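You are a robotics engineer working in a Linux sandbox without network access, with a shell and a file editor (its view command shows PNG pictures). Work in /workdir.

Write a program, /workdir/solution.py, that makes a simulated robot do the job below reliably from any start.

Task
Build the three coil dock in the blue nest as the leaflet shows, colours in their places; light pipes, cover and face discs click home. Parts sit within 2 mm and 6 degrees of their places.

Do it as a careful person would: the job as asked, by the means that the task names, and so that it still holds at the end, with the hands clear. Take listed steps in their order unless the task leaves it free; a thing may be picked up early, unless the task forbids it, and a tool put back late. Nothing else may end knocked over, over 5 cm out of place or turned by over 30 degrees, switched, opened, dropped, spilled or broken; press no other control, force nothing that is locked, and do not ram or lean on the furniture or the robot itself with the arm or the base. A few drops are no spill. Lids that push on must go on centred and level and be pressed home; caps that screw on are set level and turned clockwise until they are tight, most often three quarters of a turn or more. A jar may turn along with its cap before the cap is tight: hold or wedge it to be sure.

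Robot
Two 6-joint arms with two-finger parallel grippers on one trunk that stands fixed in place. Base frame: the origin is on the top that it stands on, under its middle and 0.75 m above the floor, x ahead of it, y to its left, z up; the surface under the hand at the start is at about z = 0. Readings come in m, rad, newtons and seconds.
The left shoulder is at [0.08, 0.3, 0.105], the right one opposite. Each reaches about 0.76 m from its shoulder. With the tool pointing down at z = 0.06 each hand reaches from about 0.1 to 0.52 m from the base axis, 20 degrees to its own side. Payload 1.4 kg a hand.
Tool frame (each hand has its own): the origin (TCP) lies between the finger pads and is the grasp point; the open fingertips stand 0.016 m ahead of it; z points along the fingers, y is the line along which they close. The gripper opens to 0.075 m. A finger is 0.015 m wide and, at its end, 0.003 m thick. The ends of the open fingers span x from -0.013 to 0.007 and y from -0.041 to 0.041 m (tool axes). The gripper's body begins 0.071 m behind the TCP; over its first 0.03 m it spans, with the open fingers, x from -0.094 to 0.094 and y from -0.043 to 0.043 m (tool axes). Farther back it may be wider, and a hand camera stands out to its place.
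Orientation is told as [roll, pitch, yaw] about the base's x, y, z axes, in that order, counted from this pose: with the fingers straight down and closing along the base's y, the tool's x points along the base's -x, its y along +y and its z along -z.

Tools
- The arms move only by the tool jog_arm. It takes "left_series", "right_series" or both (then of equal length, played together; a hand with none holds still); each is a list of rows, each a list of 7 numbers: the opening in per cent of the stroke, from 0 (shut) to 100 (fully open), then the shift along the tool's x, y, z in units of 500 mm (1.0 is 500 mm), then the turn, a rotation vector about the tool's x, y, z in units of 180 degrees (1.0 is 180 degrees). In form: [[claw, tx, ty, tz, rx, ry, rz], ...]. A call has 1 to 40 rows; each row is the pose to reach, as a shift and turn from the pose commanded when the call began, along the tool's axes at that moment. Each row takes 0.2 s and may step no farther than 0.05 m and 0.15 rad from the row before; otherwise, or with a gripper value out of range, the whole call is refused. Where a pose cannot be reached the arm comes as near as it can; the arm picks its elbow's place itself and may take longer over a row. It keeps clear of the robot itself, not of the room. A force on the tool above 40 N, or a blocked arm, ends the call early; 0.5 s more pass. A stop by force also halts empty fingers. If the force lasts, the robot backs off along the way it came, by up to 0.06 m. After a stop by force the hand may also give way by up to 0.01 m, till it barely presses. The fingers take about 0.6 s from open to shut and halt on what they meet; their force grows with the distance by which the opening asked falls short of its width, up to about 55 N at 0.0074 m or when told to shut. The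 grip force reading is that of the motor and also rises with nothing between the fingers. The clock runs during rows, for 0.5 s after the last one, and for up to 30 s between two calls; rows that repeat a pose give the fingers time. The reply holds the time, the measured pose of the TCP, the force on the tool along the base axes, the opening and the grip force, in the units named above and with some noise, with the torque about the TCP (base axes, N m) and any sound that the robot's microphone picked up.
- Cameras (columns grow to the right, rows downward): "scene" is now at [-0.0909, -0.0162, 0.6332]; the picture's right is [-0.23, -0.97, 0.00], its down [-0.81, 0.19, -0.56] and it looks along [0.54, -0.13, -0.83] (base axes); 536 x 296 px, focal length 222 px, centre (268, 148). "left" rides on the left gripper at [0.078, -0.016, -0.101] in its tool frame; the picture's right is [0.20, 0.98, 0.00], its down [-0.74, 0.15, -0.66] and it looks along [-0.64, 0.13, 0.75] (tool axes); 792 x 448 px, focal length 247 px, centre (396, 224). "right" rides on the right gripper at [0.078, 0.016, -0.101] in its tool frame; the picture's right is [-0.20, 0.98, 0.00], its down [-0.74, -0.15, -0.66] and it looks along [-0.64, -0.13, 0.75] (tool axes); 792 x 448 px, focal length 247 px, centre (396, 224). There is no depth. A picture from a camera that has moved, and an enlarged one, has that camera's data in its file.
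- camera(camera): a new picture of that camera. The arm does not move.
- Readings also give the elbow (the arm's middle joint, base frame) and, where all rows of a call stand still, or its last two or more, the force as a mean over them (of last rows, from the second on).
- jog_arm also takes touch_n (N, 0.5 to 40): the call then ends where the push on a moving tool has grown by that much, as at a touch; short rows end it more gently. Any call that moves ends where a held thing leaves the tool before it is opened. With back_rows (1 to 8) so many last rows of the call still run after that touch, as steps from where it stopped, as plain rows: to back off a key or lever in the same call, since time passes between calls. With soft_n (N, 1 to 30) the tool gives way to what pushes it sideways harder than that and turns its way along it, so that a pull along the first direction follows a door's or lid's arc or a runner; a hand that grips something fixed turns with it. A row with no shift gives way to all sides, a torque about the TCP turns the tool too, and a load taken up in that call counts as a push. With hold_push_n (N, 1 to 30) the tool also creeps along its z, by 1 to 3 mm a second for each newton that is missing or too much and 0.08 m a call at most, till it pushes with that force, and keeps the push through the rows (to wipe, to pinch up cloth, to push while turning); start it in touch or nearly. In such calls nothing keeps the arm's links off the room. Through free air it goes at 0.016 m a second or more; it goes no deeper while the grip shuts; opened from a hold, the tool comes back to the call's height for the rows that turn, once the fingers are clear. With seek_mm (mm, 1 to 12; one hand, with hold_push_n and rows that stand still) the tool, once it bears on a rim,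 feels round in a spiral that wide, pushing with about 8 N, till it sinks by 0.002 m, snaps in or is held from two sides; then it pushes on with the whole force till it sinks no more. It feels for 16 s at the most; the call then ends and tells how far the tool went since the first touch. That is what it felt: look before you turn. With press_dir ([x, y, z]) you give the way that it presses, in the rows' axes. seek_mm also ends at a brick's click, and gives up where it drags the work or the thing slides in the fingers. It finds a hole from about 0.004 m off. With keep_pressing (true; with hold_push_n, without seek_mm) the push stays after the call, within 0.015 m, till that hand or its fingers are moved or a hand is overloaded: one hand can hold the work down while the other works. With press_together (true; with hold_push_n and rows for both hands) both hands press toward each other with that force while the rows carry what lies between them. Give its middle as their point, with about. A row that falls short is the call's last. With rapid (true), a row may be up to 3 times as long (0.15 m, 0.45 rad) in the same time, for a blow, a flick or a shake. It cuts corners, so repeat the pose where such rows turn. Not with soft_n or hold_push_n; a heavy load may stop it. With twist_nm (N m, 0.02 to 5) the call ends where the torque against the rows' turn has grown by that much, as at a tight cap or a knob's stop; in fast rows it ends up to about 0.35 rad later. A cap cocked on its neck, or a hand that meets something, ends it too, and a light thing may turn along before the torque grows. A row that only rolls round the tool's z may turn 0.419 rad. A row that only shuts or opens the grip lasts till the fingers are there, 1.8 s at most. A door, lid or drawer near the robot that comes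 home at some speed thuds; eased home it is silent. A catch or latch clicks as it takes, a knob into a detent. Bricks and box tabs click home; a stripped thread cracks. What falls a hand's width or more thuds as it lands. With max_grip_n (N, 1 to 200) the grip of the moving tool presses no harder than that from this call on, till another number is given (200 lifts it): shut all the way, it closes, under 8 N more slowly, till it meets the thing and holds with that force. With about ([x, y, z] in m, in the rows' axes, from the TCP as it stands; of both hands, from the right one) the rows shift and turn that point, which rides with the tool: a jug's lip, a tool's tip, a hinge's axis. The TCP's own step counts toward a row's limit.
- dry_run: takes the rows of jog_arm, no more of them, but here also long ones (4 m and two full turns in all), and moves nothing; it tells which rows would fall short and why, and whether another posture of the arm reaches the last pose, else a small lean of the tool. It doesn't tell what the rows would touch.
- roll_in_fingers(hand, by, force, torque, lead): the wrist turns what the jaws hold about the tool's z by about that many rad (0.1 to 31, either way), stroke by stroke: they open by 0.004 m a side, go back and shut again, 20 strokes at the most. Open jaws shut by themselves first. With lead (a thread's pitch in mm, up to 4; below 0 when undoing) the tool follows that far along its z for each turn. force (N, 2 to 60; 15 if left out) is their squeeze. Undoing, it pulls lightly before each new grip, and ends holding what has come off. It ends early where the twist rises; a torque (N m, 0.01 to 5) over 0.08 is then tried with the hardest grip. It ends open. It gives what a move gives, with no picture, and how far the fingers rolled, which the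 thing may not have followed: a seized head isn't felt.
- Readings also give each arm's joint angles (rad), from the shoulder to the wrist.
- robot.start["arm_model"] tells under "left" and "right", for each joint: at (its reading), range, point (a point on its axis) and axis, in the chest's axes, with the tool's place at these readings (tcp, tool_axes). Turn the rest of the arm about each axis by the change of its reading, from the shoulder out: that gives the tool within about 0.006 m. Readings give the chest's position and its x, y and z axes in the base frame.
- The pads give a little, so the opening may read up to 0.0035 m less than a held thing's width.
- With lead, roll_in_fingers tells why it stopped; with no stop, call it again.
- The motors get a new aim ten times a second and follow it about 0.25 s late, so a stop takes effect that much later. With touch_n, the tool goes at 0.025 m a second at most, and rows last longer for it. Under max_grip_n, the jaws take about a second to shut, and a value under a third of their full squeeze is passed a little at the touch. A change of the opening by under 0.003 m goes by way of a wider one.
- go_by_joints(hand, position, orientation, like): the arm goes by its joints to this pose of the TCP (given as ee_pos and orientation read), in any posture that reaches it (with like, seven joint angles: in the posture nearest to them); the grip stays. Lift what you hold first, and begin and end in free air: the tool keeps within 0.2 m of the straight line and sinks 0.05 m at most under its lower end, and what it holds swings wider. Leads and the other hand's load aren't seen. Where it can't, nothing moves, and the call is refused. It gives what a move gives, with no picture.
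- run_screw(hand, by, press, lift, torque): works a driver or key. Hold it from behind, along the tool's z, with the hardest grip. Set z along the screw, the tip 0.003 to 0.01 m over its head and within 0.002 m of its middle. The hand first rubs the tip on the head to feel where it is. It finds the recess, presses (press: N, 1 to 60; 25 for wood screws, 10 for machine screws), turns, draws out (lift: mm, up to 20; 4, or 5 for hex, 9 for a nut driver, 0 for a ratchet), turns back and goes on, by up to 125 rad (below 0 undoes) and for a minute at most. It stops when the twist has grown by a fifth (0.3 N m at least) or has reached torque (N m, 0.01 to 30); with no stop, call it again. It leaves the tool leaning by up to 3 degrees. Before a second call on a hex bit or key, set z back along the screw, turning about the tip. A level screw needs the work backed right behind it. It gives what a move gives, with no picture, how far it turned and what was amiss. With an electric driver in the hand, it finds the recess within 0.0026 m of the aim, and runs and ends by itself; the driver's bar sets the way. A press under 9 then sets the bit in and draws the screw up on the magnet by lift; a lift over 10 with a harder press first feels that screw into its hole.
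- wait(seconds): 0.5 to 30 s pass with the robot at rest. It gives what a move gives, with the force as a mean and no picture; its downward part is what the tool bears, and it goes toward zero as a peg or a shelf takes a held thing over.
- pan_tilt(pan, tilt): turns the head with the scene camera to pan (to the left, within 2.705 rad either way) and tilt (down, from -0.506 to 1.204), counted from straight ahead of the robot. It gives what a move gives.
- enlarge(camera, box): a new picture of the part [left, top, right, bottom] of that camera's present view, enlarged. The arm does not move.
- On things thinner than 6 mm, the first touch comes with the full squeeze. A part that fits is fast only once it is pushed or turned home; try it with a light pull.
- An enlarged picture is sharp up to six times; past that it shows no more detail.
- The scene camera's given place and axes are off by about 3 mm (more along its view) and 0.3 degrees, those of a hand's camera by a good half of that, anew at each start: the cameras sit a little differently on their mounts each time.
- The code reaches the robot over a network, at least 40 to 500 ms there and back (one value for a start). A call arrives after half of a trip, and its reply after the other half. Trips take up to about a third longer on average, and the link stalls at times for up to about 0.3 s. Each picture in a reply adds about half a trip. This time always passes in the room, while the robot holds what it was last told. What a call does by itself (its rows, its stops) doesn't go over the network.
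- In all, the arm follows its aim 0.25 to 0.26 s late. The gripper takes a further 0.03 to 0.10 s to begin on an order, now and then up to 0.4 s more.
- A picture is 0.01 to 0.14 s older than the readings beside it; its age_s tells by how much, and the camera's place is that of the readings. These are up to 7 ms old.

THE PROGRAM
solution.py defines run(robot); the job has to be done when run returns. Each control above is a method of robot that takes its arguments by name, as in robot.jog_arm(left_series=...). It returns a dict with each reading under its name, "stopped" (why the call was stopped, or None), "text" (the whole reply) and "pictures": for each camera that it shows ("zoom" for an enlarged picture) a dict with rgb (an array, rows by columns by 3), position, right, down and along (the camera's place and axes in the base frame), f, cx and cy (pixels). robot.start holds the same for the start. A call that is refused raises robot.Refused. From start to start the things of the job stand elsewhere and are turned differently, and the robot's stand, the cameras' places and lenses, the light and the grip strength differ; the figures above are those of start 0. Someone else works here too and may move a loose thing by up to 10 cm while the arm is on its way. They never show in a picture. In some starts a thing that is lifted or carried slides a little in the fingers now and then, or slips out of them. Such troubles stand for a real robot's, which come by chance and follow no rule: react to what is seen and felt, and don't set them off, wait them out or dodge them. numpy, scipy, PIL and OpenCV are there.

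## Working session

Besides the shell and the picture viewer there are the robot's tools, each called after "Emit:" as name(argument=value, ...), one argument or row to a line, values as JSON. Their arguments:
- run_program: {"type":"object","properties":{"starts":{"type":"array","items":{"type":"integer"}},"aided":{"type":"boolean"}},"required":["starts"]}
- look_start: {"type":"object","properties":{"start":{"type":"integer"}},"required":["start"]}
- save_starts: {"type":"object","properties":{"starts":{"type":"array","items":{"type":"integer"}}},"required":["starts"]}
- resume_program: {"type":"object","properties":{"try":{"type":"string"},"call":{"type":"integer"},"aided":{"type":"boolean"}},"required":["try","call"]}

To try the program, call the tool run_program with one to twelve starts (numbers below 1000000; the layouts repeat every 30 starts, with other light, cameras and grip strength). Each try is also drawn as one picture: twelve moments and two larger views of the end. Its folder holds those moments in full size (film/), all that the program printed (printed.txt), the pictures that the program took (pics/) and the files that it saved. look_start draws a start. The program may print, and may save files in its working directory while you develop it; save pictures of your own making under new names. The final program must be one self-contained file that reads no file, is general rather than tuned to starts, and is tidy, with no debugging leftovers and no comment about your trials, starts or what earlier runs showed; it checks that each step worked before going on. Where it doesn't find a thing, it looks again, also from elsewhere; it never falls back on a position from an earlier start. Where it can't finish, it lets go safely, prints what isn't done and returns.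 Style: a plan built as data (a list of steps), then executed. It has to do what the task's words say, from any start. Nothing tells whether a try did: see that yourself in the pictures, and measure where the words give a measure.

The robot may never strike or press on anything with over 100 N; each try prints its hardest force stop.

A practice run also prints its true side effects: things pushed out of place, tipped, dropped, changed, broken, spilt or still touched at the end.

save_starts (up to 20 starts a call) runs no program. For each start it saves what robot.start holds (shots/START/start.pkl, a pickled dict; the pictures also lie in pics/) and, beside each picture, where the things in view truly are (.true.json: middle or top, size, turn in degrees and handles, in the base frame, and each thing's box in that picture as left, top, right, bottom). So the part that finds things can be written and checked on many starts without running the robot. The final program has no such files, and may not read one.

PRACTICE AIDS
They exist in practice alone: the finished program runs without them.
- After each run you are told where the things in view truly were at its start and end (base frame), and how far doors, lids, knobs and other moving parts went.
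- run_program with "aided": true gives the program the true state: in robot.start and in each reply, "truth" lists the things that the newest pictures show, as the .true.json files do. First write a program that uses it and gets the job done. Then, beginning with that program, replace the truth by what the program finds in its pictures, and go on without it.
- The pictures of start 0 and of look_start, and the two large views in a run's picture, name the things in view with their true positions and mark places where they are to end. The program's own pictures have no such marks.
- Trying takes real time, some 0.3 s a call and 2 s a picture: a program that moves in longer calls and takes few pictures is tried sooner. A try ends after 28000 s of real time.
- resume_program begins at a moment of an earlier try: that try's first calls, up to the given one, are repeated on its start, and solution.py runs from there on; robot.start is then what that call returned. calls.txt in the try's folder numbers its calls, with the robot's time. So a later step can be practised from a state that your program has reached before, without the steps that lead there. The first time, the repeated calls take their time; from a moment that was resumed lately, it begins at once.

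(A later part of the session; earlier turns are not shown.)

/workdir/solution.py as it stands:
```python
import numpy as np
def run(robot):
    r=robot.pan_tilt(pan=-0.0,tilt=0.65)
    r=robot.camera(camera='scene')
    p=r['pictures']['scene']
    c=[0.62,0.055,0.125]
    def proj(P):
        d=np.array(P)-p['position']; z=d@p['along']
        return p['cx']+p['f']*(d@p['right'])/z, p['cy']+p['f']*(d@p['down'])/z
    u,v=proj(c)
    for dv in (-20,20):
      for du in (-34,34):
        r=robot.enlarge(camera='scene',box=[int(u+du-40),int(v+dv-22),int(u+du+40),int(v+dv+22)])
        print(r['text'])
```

View /workdir/view/a.png

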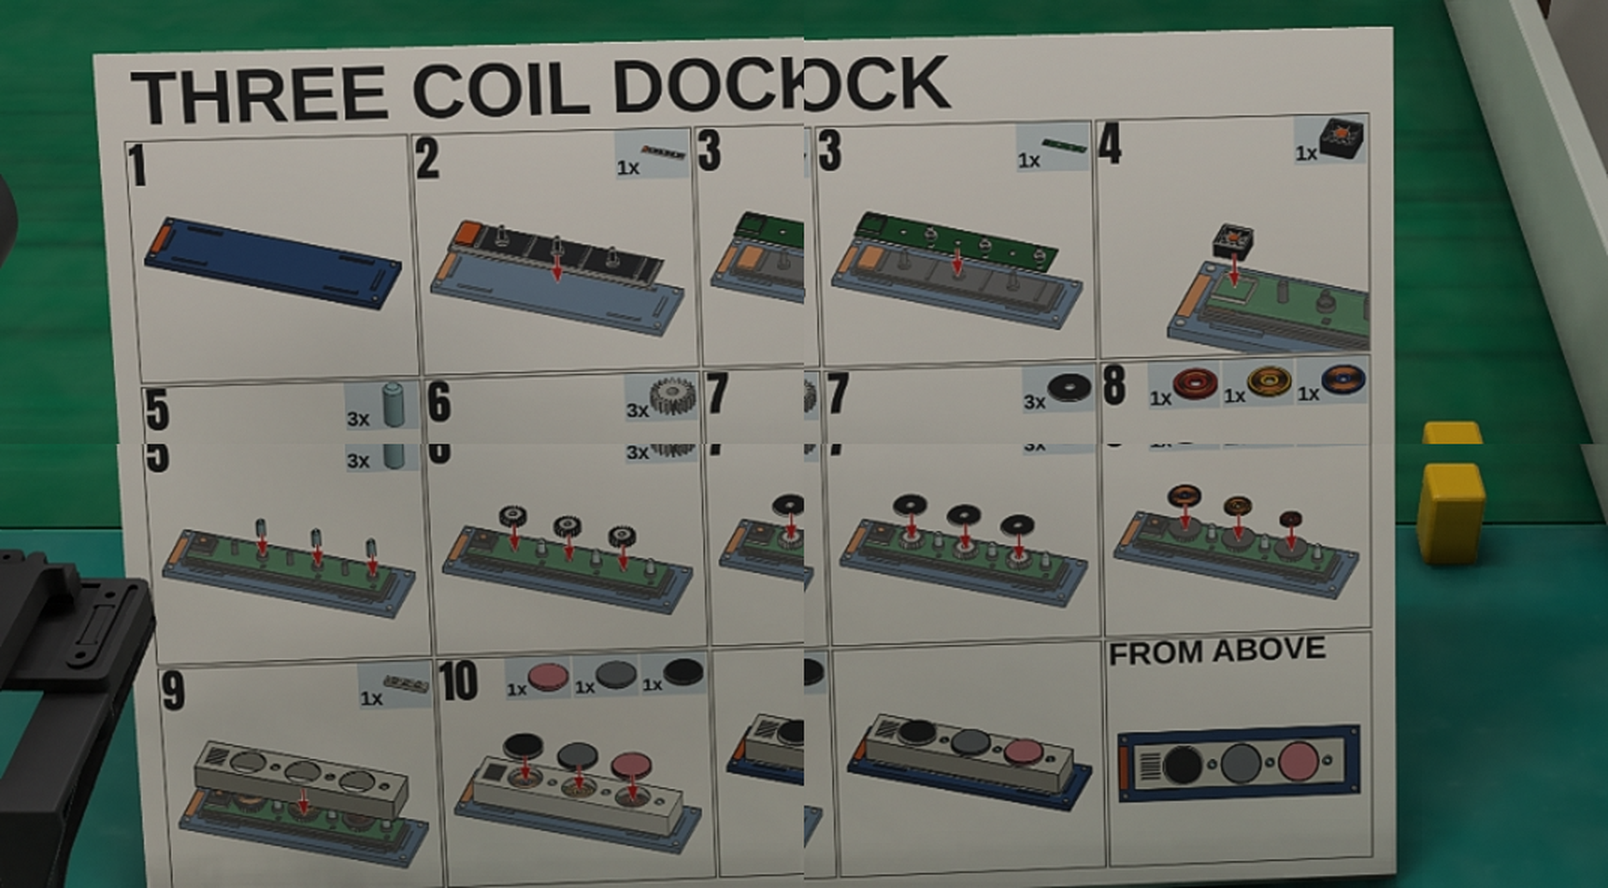

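```bash
cd /workdir
python3 -c "
import json,pickle,numpy as np
for i in range(30):
    d={}
    for c in ['scene','left','right']:
        for t in json.load(open(f'/workdir/shots/{i}/pics/000_{c}.true.json'))['things']:
            d[(t['name'],tuple(t['centre']))]=t
    s=pickle.load(open(f'shots/{i}/start.pkl','rb'))
    g=lambda n:[t for k,t in d.items() if n in k[0]]
    f=lambda n:' '.join('%.2f,%.2f,z%.3f y%d t%d'%(*t['centre'],t['yaw'],t['tilt']) for t in g(n))
    print(i,'red',g('red')[0]['centre'][:2],'| F',f('floor'),'| B',f('board'),'| C',f('cover'),'| R',s['right_ee_pos'] if abs(s['right_ee_pos'][0]-.4)>.01 else '', s['pictures']['scene']['f'],s['pictures']['left']['f'],s['pictures']['right']['f'],s['pictures']['scene']['position'][2])
    if i==11: k=(s['right_orientation'],s['right_joint angles'])
print(k)
"
```

```text
0 red [0.313, -0.255] | F 0.24,0.04,z0.027 y-170 t5 | B 0.34,0.30,z0.018 y-90 t0 | C 0.44,0.26,z0.017 y-88 t0 | R  221.8 247.4 247.4 0.6332
1 red [0.313, -0.105] | F 0.16,0.49,z0.019 y148 t1 | B 0.34,0.46,z0.018 y-90 t0 | C 0.56,0.55,z0.017 y178 t0 | R  230.2 247.4 247.4 0.6348
2 red [0.313, -0.155] | F 0.19,0.36,z0.027 y73 t10 | B 0.32,0.41,z0.018 y-91 t0 | C 0.50,0.49,z0.017 y-91 t0 | R  189.0 247.4 247.4 0.6221
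3 red [0.313, -0.105] | F 0.23,0.20,z0.026 y87 t1 | B 0.31,0.46,z0.018 y-89 t0 | C 0.53,0.52,z0.017 y-103 t0 | R  233.2 247.4 247.4 0.6256
4 red [0.313, -0.005] | F 0.15,0.46,z0.025 y177 t21 | B 0.34,0.56,z0.018 y-90 t0 | C 0.43,0.55,z0.017 y-94 t0 | R  196.1 247.4 247.4 0.6423
5 red [0.313, -0.255] | F 0.27,0.01,z0.029 y-77 t0 | B 0.34,0.30,z0.018 y-90 t0 | C 0.47,0.32,z0.017 y-95 t0 | R  234.6 247.4 247.4 0.6321
6 red [0.313, -0.005] | F 0.24,0.26,z0.024 y134 t4 | B 0.34,0.56,z0.018 y-90 t0 | C 0.46,0.57,z0.017 y-88 t0 | R  243.9 247.4 247.4 0.6279
7 red [0.313, -0.005] | F 0.22,0.38,z0.027 y97 t13 | B 0.33,0.55,z0.018 y-89 t0 | C 0.45,0.55,z0.017 y97 t0 | R  199.4 247.4 247.4 0.6307
8 red [0.313, -0.305] | F 0.23,0.21,z0.030 y82 t0 | B 0.34,0.26,z0.018 y-90 t0 | C 0.44,0.24,z0.017 y94 t0 | R  217.4 247.4 247.4 0.6229
9 red [0.313, -0.005] | F 0.17,0.56,z0.024 y55 t4 | B 0.31,0.56,z0.018 y-89 t0 | C 0.44,0.51,z0.017 y-90 t0 | R  225.4 247.4 247.4 0.6227
10 red [0.313, -0.205] | F 0.18,0.11,z0.022 y52 t3 | B 0.34,0.35,z0.018 y-90 t0 | C 0.43,0.38,z0.017 y-85 t0 | R  228.6 247.4 247.4 0.6332
11 red [0.313, -0.305] | F 0.19,0.16,z0.024 y109 t17 | B 0.33,0.26,z0.018 y-86 t0 | C 0.56,0.31,z0.017 y-115 t0 | R [0.1581, -0.5392, 0.1311] 184.6 247.4 247.4 0.6299
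12 red [0.313, -0.005] | F 0.23,0.64,z0.030 y78 t0 | B 0.34,0.56,z0.018 y-90 t0 | C 0.50,0.64,z0.017 y-95 t0 | R  220.5 247.4 247.4 0.6239
13 red [0.313, -0.255] | F 0.26,0.10,z0.029 y90 t0 | B 0.34,0.30,z0.018 y-90 t0 | C 0.44,0.30,z0.017 y87 t0 | R  187.7 247.4 247.4 0.6296
14 red [0.313, -0.405] | F 0.17,0.01,z0.016 y-69 t0 | B 0.32,0.15,z0.018 y-95 t0 | C 0.55,0.23,z0.017 y-23 t0 | R [0.1585, -0.5398, 0.1319] 212.8 247.4 247.4 0.6326
15 red [0.313, -0.005] | F 0.15,0.53,z0.023 y-109 t3 | B 0.34,0.56,z0.018 y-90 t0 | C 0.55,0.66,z0.017 y51 t0 | R  221.3 247.4 247.4 0.6263
16 red [0.313, -0.105] | F 0.24,0.49,z0.030 y80 t0 | B 0.34,0.46,z0.018 y-90 t0 | C 0.62,0.41,z0.017 y-114 t0 | R  215.0 247.4 247.4 0.63
17 red [0.313, -0.405] | F 0.17,0.03,z0.023 y125 t4 | B 0.34,0.15,z0.018 y-90 t0 | C 0.55,0.19,z0.017 y26 t0 | R [0.1587, -0.5399, 0.1311] 229.6 247.4 247.4 0.6312
18 red [0.313, -0.205] | F 0.24,0.39,z0.030 y101 t0 | B 0.34,0.35,z0.018 y-90 t0 | C 0.56,0.39,z0.017 y18 t0 | R  183.5 247.4 247.4 0.6346
19 red [0.313, -0.005] | F 0.15,0.48,z0.024 y-26 t18 | B 0.33,0.56,z0.018 y-91 t0 | C 0.50,0.69,z0.017 y120 t0 | R  220.7 247.4 247.4 0.6279
20 red [0.313, -0.305] | F 0.17,0.14,z0.016 y-83 t0 | B 0.34,0.26,z0.018 y-90 t0 | C 0.53,0.32,z0.017 y50 t0 | R  227.2 247.4 247.4 0.6294
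21 red [0.313, -0.205] | F 0.20,0.15,z0.025 y4 t4 | B 0.34,0.35,z0.018 y-90 t0 | C 0.47,0.46,z0.017 y81 t0 | R  178.9 247.4 247.4 0.6391
22 red [0.313, -0.405] | F 0.22,0.26,z0.028 y93 t5 | B 0.32,0.15,z0.018 y-90 t0 | C 0.43,0.13,z0.017 y94 t0 | R [0.1578, -0.5384, 0.1312] 211.5 247.4 247.4 0.6234
23 red [0.263, -0.205] | F 0.20,0.35,z0.030 y-90 t0 | B 0.28,0.35,z0.018 y-90 t0 | C 0.38,0.29,z0.017 y-90 t0 | R  224.5 247.4 247.4 0.6314
24 red [0.313, -0.005] | F 0.16,0.55,z0.024 y125 t4 | B 0.34,0.56,z0.018 y-90 t0 | C 0.44,0.44,z0.017 y82 t0 | R  188.3 247.4 247.4 0.6227Traceback (most recent call last):
  File "<string>", line 11, in <module>
    print(i,'red',g('red')[0]['centre'][:2],'| F',f('floor'),'| B',f('board'),'| C',f('cover'),'| R',s['right_ee_pos'] if abs(s['right_ee_pos'][0]-.4)>.01 else '', s['pictures']['scene']['f'],s['pictures']['left']['f'],s['pictures']['right']['f'],s['pictures']['scene']['position'][2])
                  ~~~~~~~~^^^
IndexError: list index out of range
```

```bash
cd /workdir; python3 -c "
import json,pickle,numpy as np
P=[]
for i in range(30):
    d={}
    for c in ['scene','left','right']:
        for t in json.load(open(f'/workdir/shots/{i}/pics/000_{c}.true.json'))['things']:
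            d[(t['name'],tuple(t['centre']))]=t
    s=pickle.load(open(f'shots/{i}/start.pkl','rb'))
    g=lambda n:[t for k,t in d.items() if n in k[0]]
    f=lambda n:' '.join('%.2f,%.2f,z%.3f y%d t%d'%(*t['centre'],t['yaw'],t['tilt']) for t in g(n))
    if i>=25: print(i,'red',f('red'),'| F',f('floor'),'| B',f('board'),'| C',f('cover'),'| R',s['right_ee_pos'] if abs(s['right_ee_pos'][0]-.4)>.01 else '')
    if i==11: print(s['right_orientation'],s['right_joint angles'])
    for n in ['fan','pipe','sink','face','ferrite','coil','leaflet']:
        for t in g(n):
            c=t['centre']; r=min(np.hypot(c[0]-.06,abs(c[1])-.3),9)
            if (r>0.5 or r<0.17 or t['tilt']>0 or c[0]<0.1 or n=='leaflet') : P.append((i,n,c,round(r,2),t['tilt']))
for p in P: print(*p)
"
```

```text
[-0.005, 0.007, -0.003] [-1.03, 0.021, 0.0, 1.78, 1.337, 1.58, -1.025]
25 red  | F 0.15,0.03,z0.016 y-95 t0 | B 0.34,0.15,z0.018 y-90 t0 | C 0.55,0.18,z0.017 y-3 t0 | R [0.1583, -0.5397, 0.1312]
26 red 0.31,-0.01,z0.017 y-90 t0 | F 0.20,0.42,z0.026 y-83 t22 | B 0.34,0.56,z0.018 y-90 t0 | C 0.48,0.62,z0.017 y-70 t0 | R 
27 red 0.31,-0.20,z0.017 y-90 t0 | F 0.26,0.38,z0.030 y87 t0 | B 0.34,0.35,z0.018 y-90 t0 | C 0.45,0.39,z0.017 y-86 t0 | R 
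28 red 0.31,-0.20,z0.017 y-90 t0 | F 0.23,0.11,z0.026 y-37 t6 | B 0.34,0.35,z0.018 y-90 t0 | C 0.44,0.39,z0.017 y-84 t0 | R 
29 red 0.31,-0.20,z0.017 y-90 t0 | F 0.15,0.14,z0.023 y-7 t3 | B 0.34,0.35,z0.018 y-90 t0 | C 0.43,0.40,z0.017 y-90 t0 | R 
0 face [0.171, -0.201, 0.005] 0.15 0
1 sink [0.602, -0.262, 0.005] 0.54 0
1 face [0.545, -0.141, 0.005] 0.51 0
2 face [0.151, -0.203, 0.005] 0.13 0
3 sink [0.069, -0.103, 0.005] 0.2 0
5 fan [0.583, -0.339, 0.007] 0.52 0
5 face [0.131, -0.231, 0.005] 0.1 0
6 fan [0.476, 0.011, 0.007] 0.51 0
6 pipe [0.555, 0.008, 0.012] 0.57 0
6 sink [0.178, 0.206, 0.005] 0.15 0
6 sink [0.079, 0.155, 0.005] 0.15 0
7 fan [0.157, -0.22, 0.007] 0.13 0
7 sink [0.539, -0.028, 0.005] 0.55 0
8 face [0.155, -0.257, 0.005] 0.1 0
9 sink [0.092, -0.059, 0.005] 0.24 0
9 face [0.592, 0.018, 0.005] 0.6 0
10 face [0.135, -0.169, 0.005] 0.15 0
11 sink [0.573, -0.341, 0.005] 0.51 0
12 fan [0.074, -0.149, 0.007] 0.15 0
12 sink [0.497, -0.033, 0.005] 0.51 0
12 sink [0.095, 0.059, 0.005] 0.24 0
12 face [0.587, -0.066, 0.005] 0.58 0
13 face [0.051, -0.099, 0.005] 0.2 0
14 sink [0.56, -0.51, 0.005] 0.54 0
14 sink [0.089, -0.465, 0.005] 0.17 0
14 face [0.478, -0.67, 0.005] 0.56 0
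15 face [0.177, -0.242, 0.005] 0.13 0
16 fan [0.142, -0.178, 0.007] 0.15 0
17 sink [0.151, -0.181, 0.005] 0.15 0
17 sink [0.202, -0.31, 0.005] 0.14 0
17 sink [0.446, -0.705, 0.005] 0.56 0
19 pipe [0.594, -0.072, 0.012] 0.58 0
21 fan [0.158, -0.271, 0.007] 0.1 0
21 pipe [0.484, 0.012, 0.012] 0.51 0
21 face [0.166, -0.193, 0.005] 0.15 0
22 pipe [0.529, 0.1, 0.012] 0.51 0
22 pipe [0.173, -0.236, 0.012] 0.13 0
22 sink [0.067, -0.477, 0.005] 0.18 0
23 sink [0.038, -0.173, 0.005] 0.13 0
23 face [0.138, -0.433, 0.005] 0.15 0
23 ferrite [0.187, -0.205, 0.016] 0.16 0
23 ferrite [0.187, -0.28, 0.016] 0.13 0
23 ferrite [0.187, -0.355, 0.016] 0.14 0
24 sink [0.095, 0.056, 0.005] 0.25 0
24 face [0.485, 0.004, 0.005] 0.52 0
25 fan [0.147, -0.417, 0.007] 0.15 0
25 sink [0.186, -0.32, 0.005] 0.13 0
25 face [0.513, -0.641, 0.005] 0.57 0
26 sink [0.136, -0.237, 0.005] 0.1 0
```

```bash
mkdir -p /workdir/exp; cd /workdir; cat > exp/base.py <<'E'
import os, pickle, time
import numpy as np
from scipy.spatial.transform import Rotation as Rot
np.set_printoptions(precision=4, suppress=True, linewidth=200)
R0=np.diag([-1.,1,-1])
def Rx(a): return Rot.from_rotvec([a,0,0]).as_matrix()
def Ry(a): return Rot.from_rotvec([0,a,0]).as_matrix()
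def Rz(a): return Rot.from_rotvec([0,0,a]).as_matrix()
def H(R=None,p=(0,0,0)):
    T=np.eye(4); T[:3,3]=p
    if R is not None: T[:3,:3]=R
    return T
def inv(T): return H(T[:3,:3].T,-T[:3,:3].T@T[:3,3])
def rv(R): return Rot.from_matrix(R).as_rotvec()
def mat(v): return Rot.from_rotvec(v).as_matrix()
def pose_of(r,h): return H(Rot.from_euler('xyz',r[h+'_orientation']).as_matrix()@R0, r[h+'_ee_pos'])
def down(p,yaw=0,pitch=0): return H(Rz(yaw)@Ry(-pitch)@R0,p)
class Bot:
    def __init__(s,robot):
        s.robot=robot; s.r=robot.start; s.log=[]
        s.cmd={h:pose_of(s.r,h) for h in('left','right')}
        s.claw={h:100*s.r[h+'_gripper_width']/0.075 if s.r[h+'_gripper_width']<0.074 else 100 for h in s.cmd}
    def call(s,name,**k):
        t=time.time(); r=getattr(s.robot,name)(**k)
        if 'left_ee_pos' in r: s.r=r
        s.log.append(dict(name=name,args=k,cmd={h:T.copy() for h,T in s.cmd.items()},reply=r,wall=time.time()-t))
        return r
    def save(s): pickle.dump(s.log,open('log.pkl','wb'))
    def pose(s,h): return pose_of(s.r,h)
    def rows(s,h,poses,claw=None,**k):
        if claw is not None: s.claw[h]=claw
        I=inv(s.cmd[h]); rows=[]
        for T in poses:
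            D=I@T; rows.append([float(s.claw[h])]+list(map(float,D[:3,3]/0.5))+list(map(float,rv(D[:3,:3])/np.pi)))
        s.cmd[h]=poses[-1].copy()
        return s.call('jog_arm',**{h+'_series':rows},**k)
    def line(s,h,T,step=0.04,ang=0.12,**k):
        A=s.cmd[h]; w=rv(A[:3,:3].T@T[:3,:3]); d=T[:3,3]-A[:3,3]
        n=int(max(1,np.ceil(np.linalg.norm(d)/step),np.ceil(np.linalg.norm(w)/ang)))
        P=[H(A[:3,:3]@mat(w*i/n),A[:3,3]+d*i/n) for i in range(1,n+1)]
        for i in range(0,n,40): r=s.rows(h,P[i:i+40],**k)
        return r
    def err(s,h):
        M=s.pose(h); C=s.cmd[h]
        return 1000*(M[:3,3]-C[:3,3]), np.degrees(rv(M[:3,:3]@C[:3,:3].T))
    def zoom(s,cam,u,v,k):
        W,Hh=(536,296) if cam=='scene' else (792,448)
        w,h=W/k/2,Hh/k/2; u=min(max(u,w),W-w); v=min(max(v,h),Hh-h)
        return s.call('enlarge',camera=cam,box=[int(u-w),int(v-h),int(u+w),int(v+h)])
def proj(p,P):
    d=np.array(P)-p['position']; z=d@p['along']
    return p['cx']+p['f']*(d@p['right'])/z, p['cy']+p['f']*(d@p['down'])/z
E
cat > exp/e1.py <<'E'
def run(robot):
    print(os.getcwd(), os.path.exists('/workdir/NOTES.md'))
    b=Bot(robot)
    r=b.line('left',down([0.30,0.15,0.10]))
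    print(r['text']); print(r['pictures'].keys()); print(b.err('left'))
    r=b.call('wait',seconds=1); print(b.err('left'), r['left_ft_force'])
    # small steps
    for ax in range(3):
        for sg in (1,-1):
            for i in range(6):
                T=b.cmd['left'].copy(); T[ax,3]+=sg*0.001
                r=b.rows('left',[T]); print(ax,sg,np.array(r['left_ee_pos']),*b.err('left'),r['left_ft_force'])
    for p in ([0.30,0.15,0.10],[0.30,0.36,0.09],[0.42,0.38,0.10],[0.20,0.12,0.11],[0.45,0.20,0.06]):
        T=b.cmd['left'].copy(); T[2,3]=0.12; b.line('left',T)
        b.line('left',down([p[0],p[1],0.12]))
        r=b.line('left',down(p)); print(p,*b.err('left'),r['left_ft_force'],r['left_joint angles'])
        b.call('camera',camera='left')
        b.zoom('left',396,200,3)
    print([(l['name'],round(l['wall'],2)) for l in b.log])
    b.save()
E
cat exp/base.py exp/e1.py > solution.py
```

```text
(no output)
```

Emit:
run_program(
  starts=[10],
)

```text
start 10: the program ran to its end; ended at 47 s after 63 calls; force stops 0; side effects: none; picture: runs/007_start10/film.png
truly, at the start (base frame, m): dock floor middle [0.181, 0.112, 0.022], turned 52.0 degrees; green circuit board middle [0.335, 0.355, 0.018], turned -90.0 degrees; ferrite disc middle [0.237, -0.205, 0.016], turned -90.0 degrees; blue rimmed coil middle [0.313, -0.28, 0.017], turned -90.0 degrees; finned heat sink middle [0.441, -0.422, 0.005], turned -17.0 degrees; ferrite disc middle [0.237, -0.28, 0.016], turned -90.0 degrees; yellow rimmed coil middle [0.313, -0.355, 0.017], turned -90.0 degrees; finned heat sink middle [0.427, -0.028, 0.005], turned -166.0 degrees; ferrite disc middle [0.237, -0.355, 0.016], turned -90.0 degrees; red rimmed coil middle [0.313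, -0.205, 0.017], turned -90.0 degrees; light pipe middle [0.472, 0.202, 0.012], turned 93.0 degrees; light pipe middle [0.386, -0.154, 0.012], turned -107.0 degrees; light pipe middle [0.449, 0.166, 0.012], turned -178.0 degrees; white dock cover middle [0.43, 0.381, 0.017], turned -85.0 degrees; black face disc middle [0.351, -0.5, 0.005], turned 2.0 degrees; grey face disc middle [0.135, -0.169, 0.005], turned 137.0 degrees
truly, at the end (base frame, m): dock floor middle [0.181, 0.112, 0.022], turned 52.0 degrees; green circuit board middle [0.335, 0.355, 0.018], turned -90.0 degrees; ferrite disc middle [0.237, -0.205, 0.016], turned -90.0 degrees; blue rimmed coil middle [0.313, -0.28, 0.017], turned -90.0 degrees; finned heat sink middle [0.441, -0.422, 0.005], turned -17.0 degrees; ferrite disc middle [0.237, -0.28, 0.016], turned -90.0 degrees; yellow rimmed coil middle [0.313, -0.355, 0.017], turned -90.0 degrees; finned heat sink middle [0.427, -0.028, 0.005], turned -166.0 degrees; ferrite disc middle [0.237, -0.355, 0.016], turned -90.0 degrees; red rimmed coil middle [0.313, -0.205, 0.017], turned -90.0 degrees; light pipe middle [0.472, 0.202, 0.012], turned 93.0 degrees; light pipe middle [0.386, -0.154, 0.012], turned -107.0 degrees; light pipe middle [0.449, 0.166, 0.012], turned -178.0 degrees; white dock cover middle [0.43, 0.381, 0.017], turned -85.0 degrees; black face disc middle [0.351, -0.5, 0.005], turned 2.0 degrees; grey face disc middle [0.135, -0.169, 0.005], turned 137.0 degrees
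02 0.1498 0.1038] [ 0.2 -0.2 -1.2] [-0.2865 -0.1146 -0.0003] [-0.6, 0.9, -1.1]
2 1 [0.2998 0.1498 0.105 ] [-0.2 -0.2 -1. ] [-0.2865  0.     -0.    ] [0.0, 0.0, -1.0]
2 -1 [0.2999 0.1497 0.1049] [-0.1 -0.3 -0.1] [-0.2865  0.     -0.    ] [0.8, -0.3, -0.2]
2 -1 [0.2991 0.1506 0.1043] [-0.9  0.6  0.3] [-0.1718  0.1148 -0.1144] [1.6, -0.5, 0.7]
2 -1 [0.2994 0.1502 0.1039] [-0.6  0.2  0.9] [-0.1718  0.1148 -0.1144] [-0.2, 0.4, 0.6]
2 -1 [0.2994 0.1495 0.1036] [-0.6 -0.5  1.6] [-0.1718  0.1148 -0.1144] [-0.5, 0.0, 0.6]
2 -1 [0.2994 0.1496 0.103 ] [-0.6 -0.4  2. ] [-0.1719  0.0002 -0.1146] [0.6, -0.4, 1.3]
2 -1 [0.2994 0.1501 0.1014] [-0.6  0.1  1.4] [-0.1719  0.1146  0.0002] [1.6, -0.1, 1.0]
[0.3, 0.15, 0.1] [-0.9 -0.4  2.1] [-0.1719 -0.     -0.    ] [0.1, 0.5, 0.9] [0.485, 0.185, 0.0, 1.712, 1.243, 1.567, 0.487]
[0.3, 0.36, 0.09] [0.3 2.9 0.5] [ 0.5161 -0.1706  0.2873] [0.2, -0.5, 0.3] [-0.215, 0.079, 0.0, 1.881, 1.178, 1.578, -0.211]
[0.42, 0.38, 0.1] [-0.1  0.3  0.8] [ 0.2295  0.2862 -0.1152] [0.8, 0.8, 0.9] [-0.195, 0.564, 0.0, 1.197, 1.386, 1.574, -0.197]
[0.2, 0.12, 0.11] [-0.6  0.2  1.9] [-0.1716  0.5157 -0.0565] [1.7, -1.3, 0.8] [0.77, -0.052, 0.0, 1.93, 1.267, 1.562, 0.768]
[0.45, 0.2, 0.06] [-8.4 -0.4  0.1] [0.114  0.2867 0.2289] [2.0, -0.6, 0.1] [0.232, 0.682, 0.0, 1.168, 1.299, 1.571, 0.236]
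[('jog_arm', 0.91), ('wait', 0.68), ('jog_arm', 0.43), ('jog_arm', 0.43), ('jog_arm', 0.53), ('jog_arm', 1.01), ('jog_arm', 0.46), ('jog_arm', 0.44), ('jog_arm', 0.49), ('jog_arm', 0.56), ('jog_arm', 0.6), ('jog_arm', 0.58), ('jog_arm', 1.01), ('jog_arm', 0.44), ('jog_arm', 0.41), ('jog_arm', 0.41), ('jog_arm', 0.48), ('jog_arm', 0.5), ('jog_arm', 0.39), ('jog_arm', 1.07), ('jog_arm', 0.47), ('jog_arm', 0.39), ('jog_arm', 0.4), ('jog_arm', 0.4), ('jog_arm', 0.41), ('jog_arm', 0.42), ('jog_arm', 0.98), ('jog_arm', 0.59), ('jog_arm', 0.57), ('jog_arm', 0.58), ('jog_arm', 0.6), ('jog_arm', 0.41), ('jog_arm', 0.59), ('jog_arm', 1.09), ('jog_arm', 0.43), ('jog_arm', 0.41), ('jog_arm', 0.41), ('jog_arm', 0.41), ('jog_arm', 0.42), ('jog_arm', 0.4), ('jog_arm', 0.9), ('camera', 0.93), ('enlarge', 0.8), ('jog_arm', 0.47), ('jog_arm', 0.86), ('jog_arm', 0.44), ('camera', 0.94), ('enlarge', 0.89), ('jog_arm', 0.65), ('jog_arm', 1.35), ('jog_arm', 0.49), ('camera', 0.91), ('enlarge', 0.67), ('jog_arm', 0.51), ('jog_arm', 1.12), ('jog_arm', 0.83), ('camera', 0.78), ('enlarge', 0.7), ('jog_arm', 0.48), ('jog_arm', 1.01), ('jog_arm', 0.52), ('camera', 0.97), ('enlarge', 0.62)]
```

```bash
cd /workdir; d=$(ls -d runs/* | tail -1); ls $d $d/pics | head -40; cat $d/printed.txt
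```

```text
runs/007_start10:
calls.txt
film
film.png
log.pkl
pics
printed.txt
solution.py

runs/007_start10/pics:
000_left.json
000_left.png
000_right.json
000_right.png
000_scene.json
000_scene.png
048_left.json
048_left.png
049_zoom.json
049_zoom.png
053_left.json
053_left.png
054_zoom.json
054_zoom.png
059_left.json
059_left.png
060_zoom.json
060_zoom.png
065_left.json
065_left.png
066_zoom.json
066_zoom.png
070_left.json
070_left.png
071_zoom.json
071_zoom.png
/workdir/runs/007_start10 True
time_s: 1.6
left_ee_pos: [0.3009, 0.1524, 0.0983]
left_orientation: [-0.002, 0.005, 0.0]
left_ft_force: [2.8, -1.8, 0.2]
left_torque: [-0.04, 0.02, 0.0]
left_gripper_width: 0.0755
left_finger_force: 0.1
left_joint angles: [0.476, 0.194, 0.0, 1.721, 1.23, 1.566, 0.475]
left_elbow: [0.1231, 0.2692, 0.3636]
right_ee_pos: [0.3975, -0.2972, 0.1311]
right_orientation: [0.006, 0.0, -0.007]
right_ft_force: [0.9, -0.1, -0.1]
right_torque: [-0.02, -0.01, -0.03]
right_gripper_width: 0.0749
right_finger_force: 0.0
right_joint angles: [0.003, 0.433, 0.0, 1.272, 1.438, 1.566, 0.012]
right_elbow: [0.1941, -0.298, 0.3468]
left joints allow a turn about the tool's z of: [2.618, -1.571]
chest position: [-0.0001, -0.0001, 0.1049]
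chest axes: [[1.0, 0.0, 0.0], [0.0, 1.0, 0.0], [0.0, 0.0, 1.0]]
head pan, tilt: [0.061, 0.979]
dict_keys([])
(array([ 0.9,  2.4, -1.7]), array([-0.1146,  0.2865,  0.0003]))
(array([ 0.4,  2.5, -1.6]), array([-0.2289,  0.2867, -0.114 ])) [2.7, -1.1, 0.6]
0 1 [0.3003 0.1513 0.0989] [-0.7  1.3 -1.1] [-0.229   0.1721 -0.1142] [-0.6, 0.8, -0.6]
0 1 [0.3009 0.1506 0.0991] [-1.1  0.6 -0.9] [-0.2864  0.1149 -0.1143] [-0.4, 1.2, -0.6]
0 1 [0.302  0.1513 0.0993] [-1.   1.3 -0.7] [-0.2865  0.     -0.    ] [-1.5, 0.2, -0.4]
0 1 [0.3034 0.1506 0.0995] [-0.6  0.6 -0.5] [-0.2865 -0.0573 -0.0001] [-1.0, 0.3, -1.0]
0 1 [0.3052 0.1493 0.0997] [ 0.2 -0.7 -0.3] [-0.4011 -0.1146 -0.0004] [-1.4, 1.1, 0.0]
0 1 [0.3052 0.1493 0.0998] [-0.8 -0.7 -0.2] [-0.4011 -0.1146 -0.0004] [-1.4, 0.0, 0.5]
0 -1 [0.3053 0.1496 0.1005] [ 0.3 -0.4  0.5] [-0.4011 -0.1719 -0.0006] [2.2, -0.7, 0.5]
0 -1 [0.3041 0.1497 0.1002] [ 0.1 -0.3  0.2] [-0.2865  0.     -0.    ] [1.5, 0.0, 1.1]
0 -1 [0.3023 0.1497 0.0996] [-0.7 -0.3 -0.4] [-0.1718  0.1148 -0.1144] [1.5, -0.8, -0.2]
0 -1 [0.3019 0.1492 0.0997] [-0.1 -0.8 -0.3] [-0.1718  0.1148 -0.1144] [0.2, -0.2, 0.2]
0 -1 [0.3008 0.1491 0.1003] [-0.2 -0.9  0.3] [-0.2864  0.1149 -0.1143] [1.0, -1.2, 0.4]
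0 -1 [0.2995 0.1496 0.1001] [-0.5 -0.4  0.1] [-0.1718  0.1148 -0.1144] [2.3, 0.2, 0.4]
1 1 [0.2996 0.1499 0.1007] [-0.4 -1.1  0.7] [-0.2865  0.     -0.    ] [-0.1, 0.3, -1.1]
1 1 [0.2997 0.151  0.1007] [-0.3 -1.   0.7] [-0.172   0.1144  0.1148] [0.8, -1.4, 0.2]
1 1 [0.2994 0.1518 0.1006] [-0.6 -1.2  0.6] [-0.1721  0.1142  0.2294] [0.0, -1.0, -0.8]
1 1 [0.2996 0.1533 0.0998] [-0.4 -0.7 -0.2] [-0.1726  0.2287  0.3441] [1.6, -1.2, 0.4]
1 1 [0.2997 0.1534 0.0997] [-0.3 -1.6 -0.3] [-0.1726  0.2287  0.3441] [1.4, -0.8, 0.9]
1 1 [0.2994 0.1541 0.0997] [-0.6 -1.9 -0.3] [-0.1726  0.2287  0.3441] [-0.2, -0.7, -1.4]
1 -1 [0.2994 0.1533 0.0996] [-0.6 -1.7 -0.4] [-0.1721  0.229   0.1149] [1.1, -0.8, 0.6]
1 -1 [0.2993 0.1533 0.0996] [-0.7 -0.7 -0.4] [-0.1721  0.229   0.1149] [1.7, -0.9, 0.9]
1 -1 [0.2993 0.1533 0.0996] [-0.7  0.3 -0.4] [-0.1721  0.229   0.1149] [1.5, 0.0, -0.7]
1 -1 [0.2988 0.1524 0.0995] [-1.2  0.4 -0.5] [-0.2292  0.2292  0.0005] [0.2, 0.0, -0.4]
1 -1 [0.3003 0.1502 0.1008] [ 0.3 -0.8  0.8] [-0.2866 -0.1143 -0.1149] [-1.2, 0.3, -1.4]
1 -1 [0.3001 0.1496 0.1008] [ 0.1 -0.4  0.8] [-0.2866 -0.1143 -0.1149] [-0.4, 0.4, 0.3]
2 1 [0.3    0.1498 0.101 ] [ 0.  -0.2  0. ] [-0.2866 -0.1143 -0.1149] [-0.5, 0.0, -0.3]
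2 1 [0.2999 0.1497 0.1016] [-0.1 -0.3 -0.4] [-0.2866 -0.1143 -0.1149] [-0.4, -0.2, -0.5]
2 1 [0.3    0.1497 0.1016] [ 0.  -0.3 -1.4] [-0.2866 -0.1143 -0.1149] [-0.8, 0.8, -0.7]
2 1 [0.3003 0.1499 0.1026] [ 0.3 -0.1 -1.4] [-0.2865 -0.1146 -0.0003] [-0.6, 0.8, -1.2]
2 1 [0.3002 0.1498 0.1038] [ 0.2 -0.2 -1.2] [-0.2865 -0.1146 -0.0003] [-0.6, 0.9, -1.1]
2 1 [0.2998 0.1498 0.105 ] [-0.2 -0.2 -1. ] [-0.2865  0.     -0.    ] [0.0, 0.0, -1.0]
2 -1 [0.2999 0.1497 0.1049] [-0.1 -0.3 -0.1] [-0.2865  0.     -0.    ] [0.8, -0.3, -0.2]
2 -1 [0.2991 0.1506 0.1043] [-0.9  0.6  0.3] [-0.1718  0.1148 -0.1144] [1.6, -0.5, 0.7]
2 -1 [0.2994 0.1502 0.1039] [-0.6  0.2  0.9] [-0.1718  0.1148 -0.1144] [-0.2, 0.4, 0.6]
2 -1 [0.2994 0.1495 0.1036] [-0.6 -0.5  1.6] [-0.1718  0.1148 -0.1144] [-0.5, 0.0, 0.6]
2 -1 [0.2994 0.1496 0.103 ] [-0.6 -0.4  2. ] [-0.1719  0.0002 -0.1146] [0.6, -0.4, 1.3]
2 -1 [0.2994 0.1501 0.1014] [-0.6  0.1  1.4] [-0.1719  0.1146  0.0002] [1.6, -0.1, 1.0]
[0.3, 0.15, 0.1] [-0.9 -0.4  2.1] [-0.1719 -0.     -0.    ] [0.1, 0.5, 0.9] [0.485, 0.185, 0.0, 1.712, 1.243, 1.567, 0.487]
[0.3, 0.36, 0.09] [0.3 2.9 0.5] [ 0.5161 -0.1706  0.2873] [0.2, -0.5, 0.3] [-0.215, 0.079, 0.0, 1.881, 1.178, 1.578, -0.211]
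[0.42, 0.38, 0.1] [-0.1  0.3  0.8] [ 0.2295  0.2862 -0.1152] [0.8, 0.8, 0.9] [-0.195, 0.564, 0.0, 1.197, 1.386, 1.574, -0.197]
[0.2, 0.12, 0.11] [-0.6  0.2  1.9] [-0.1716  0.5157 -0.0565] [1.7, -1.3, 0.8] [0.77, -0.052, 0.0, 1.93, 1.267, 1.562, 0.768]
[0.45, 0.2, 0.06] [-8.4 -0.4  0.1] [0.114  0.2867 0.2289] [2.0, -0.6, 0.1] [0.232, 0.682, 0.0, 1.168, 1.299, 1.571, 0.236]
[('jog_arm', 0.91), ('wait', 0.68), ('jog_arm', 0.43), ('jog_arm', 0.43), ('jog_arm', 0.53), ('jog_arm', 1.01), ('jog_arm', 0.46), ('jog_arm', 0.44), ('jog_arm', 0.49), ('jog_arm', 0.56), ('jog_arm', 0.6), ('jog_arm', 0.58), ('jog_arm', 1.01), ('jog_arm', 0.44), ('jog_arm', 0.41), ('jog_arm', 0.41), ('jog_arm', 0.48), ('jog_arm', 0.5), ('jog_arm', 0.39), ('jog_arm', 1.07), ('jog_arm', 0.47), ('jog_arm', 0.39), ('jog_arm', 0.4), ('jog_arm', 0.4), ('jog_arm', 0.41), ('jog_arm', 0.42), ('jog_arm', 0.98), ('jog_arm', 0.59), ('jog_arm', 0.57), ('jog_arm', 0.58), ('jog_arm', 0.6), ('jog_arm', 0.41), ('jog_arm', 0.59), ('jog_arm', 1.09), ('jog_arm', 0.43), ('jog_arm', 0.41), ('jog_arm', 0.41), ('jog_arm', 0.41), ('jog_arm', 0.42), ('jog_arm', 0.4), ('jog_arm', 0.9), ('camera', 0.93), ('enlarge', 0.8), ('jog_arm', 0.47), ('jog_arm', 0.86), ('jog_arm', 0.44), ('camera', 0.94), ('enlarge', 0.89), ('jog_arm', 0.65), ('jog_arm', 1.35), ('jog_arm', 0.49), ('camera', 0.91), ('enlarge', 0.67), ('jog_arm', 0.51), ('jog_arm', 1.12), ('jog_arm', 0.83), ('camera', 0.78), ('enlarge', 0.7), ('jog_arm', 0.48), ('jog_arm', 1.01), ('jog_arm', 0.52), ('camera', 0.97), ('enlarge', 0.62)]
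```

```bash
cd /workdir; cat > tile.py <<'E'
import sys
from PIL import Image, ImageDraw
def tile(files,out='/workdir/view/a.png',cols=2,scale=1.0,label=True):
    ims=[Image.open(x).convert('RGB') if isinstance(x,str) else Image.fromarray(x) for x in files]
    w=int(max(i.size[0] for i in ims)*scale); h=int(max(i.size[1] for i in ims)*scale)
    W=Image.new('RGB',(cols*w,((len(ims)+cols-1)//cols)*h))
    for j,im in enumerate(ims):
        im=im.resize((int(im.size[0]*scale),int(im.size[1]*scale)),Image.LANCZOS)
        if label: ImageDraw.Draw(im).text((3,3),files[j].split('/')[-1] if isinstance(files[j],str) else str(j),fill=(255,255,0))
        W.paste(im,((j%cols)*w,(j//cols)*h))
    W.save(out)
if __name__=='__main__': tile(sys.argv[3:],cols=int(sys.argv[1]),scale=float(sys.argv[2]))
E
cd runs/007_start10/pics; python3 ../../../tile.py 2 1 048_left.png 053_left.png 059_left.png 065_left.png 070_left.png 071_zoom.png
```

```text
(no output)
```

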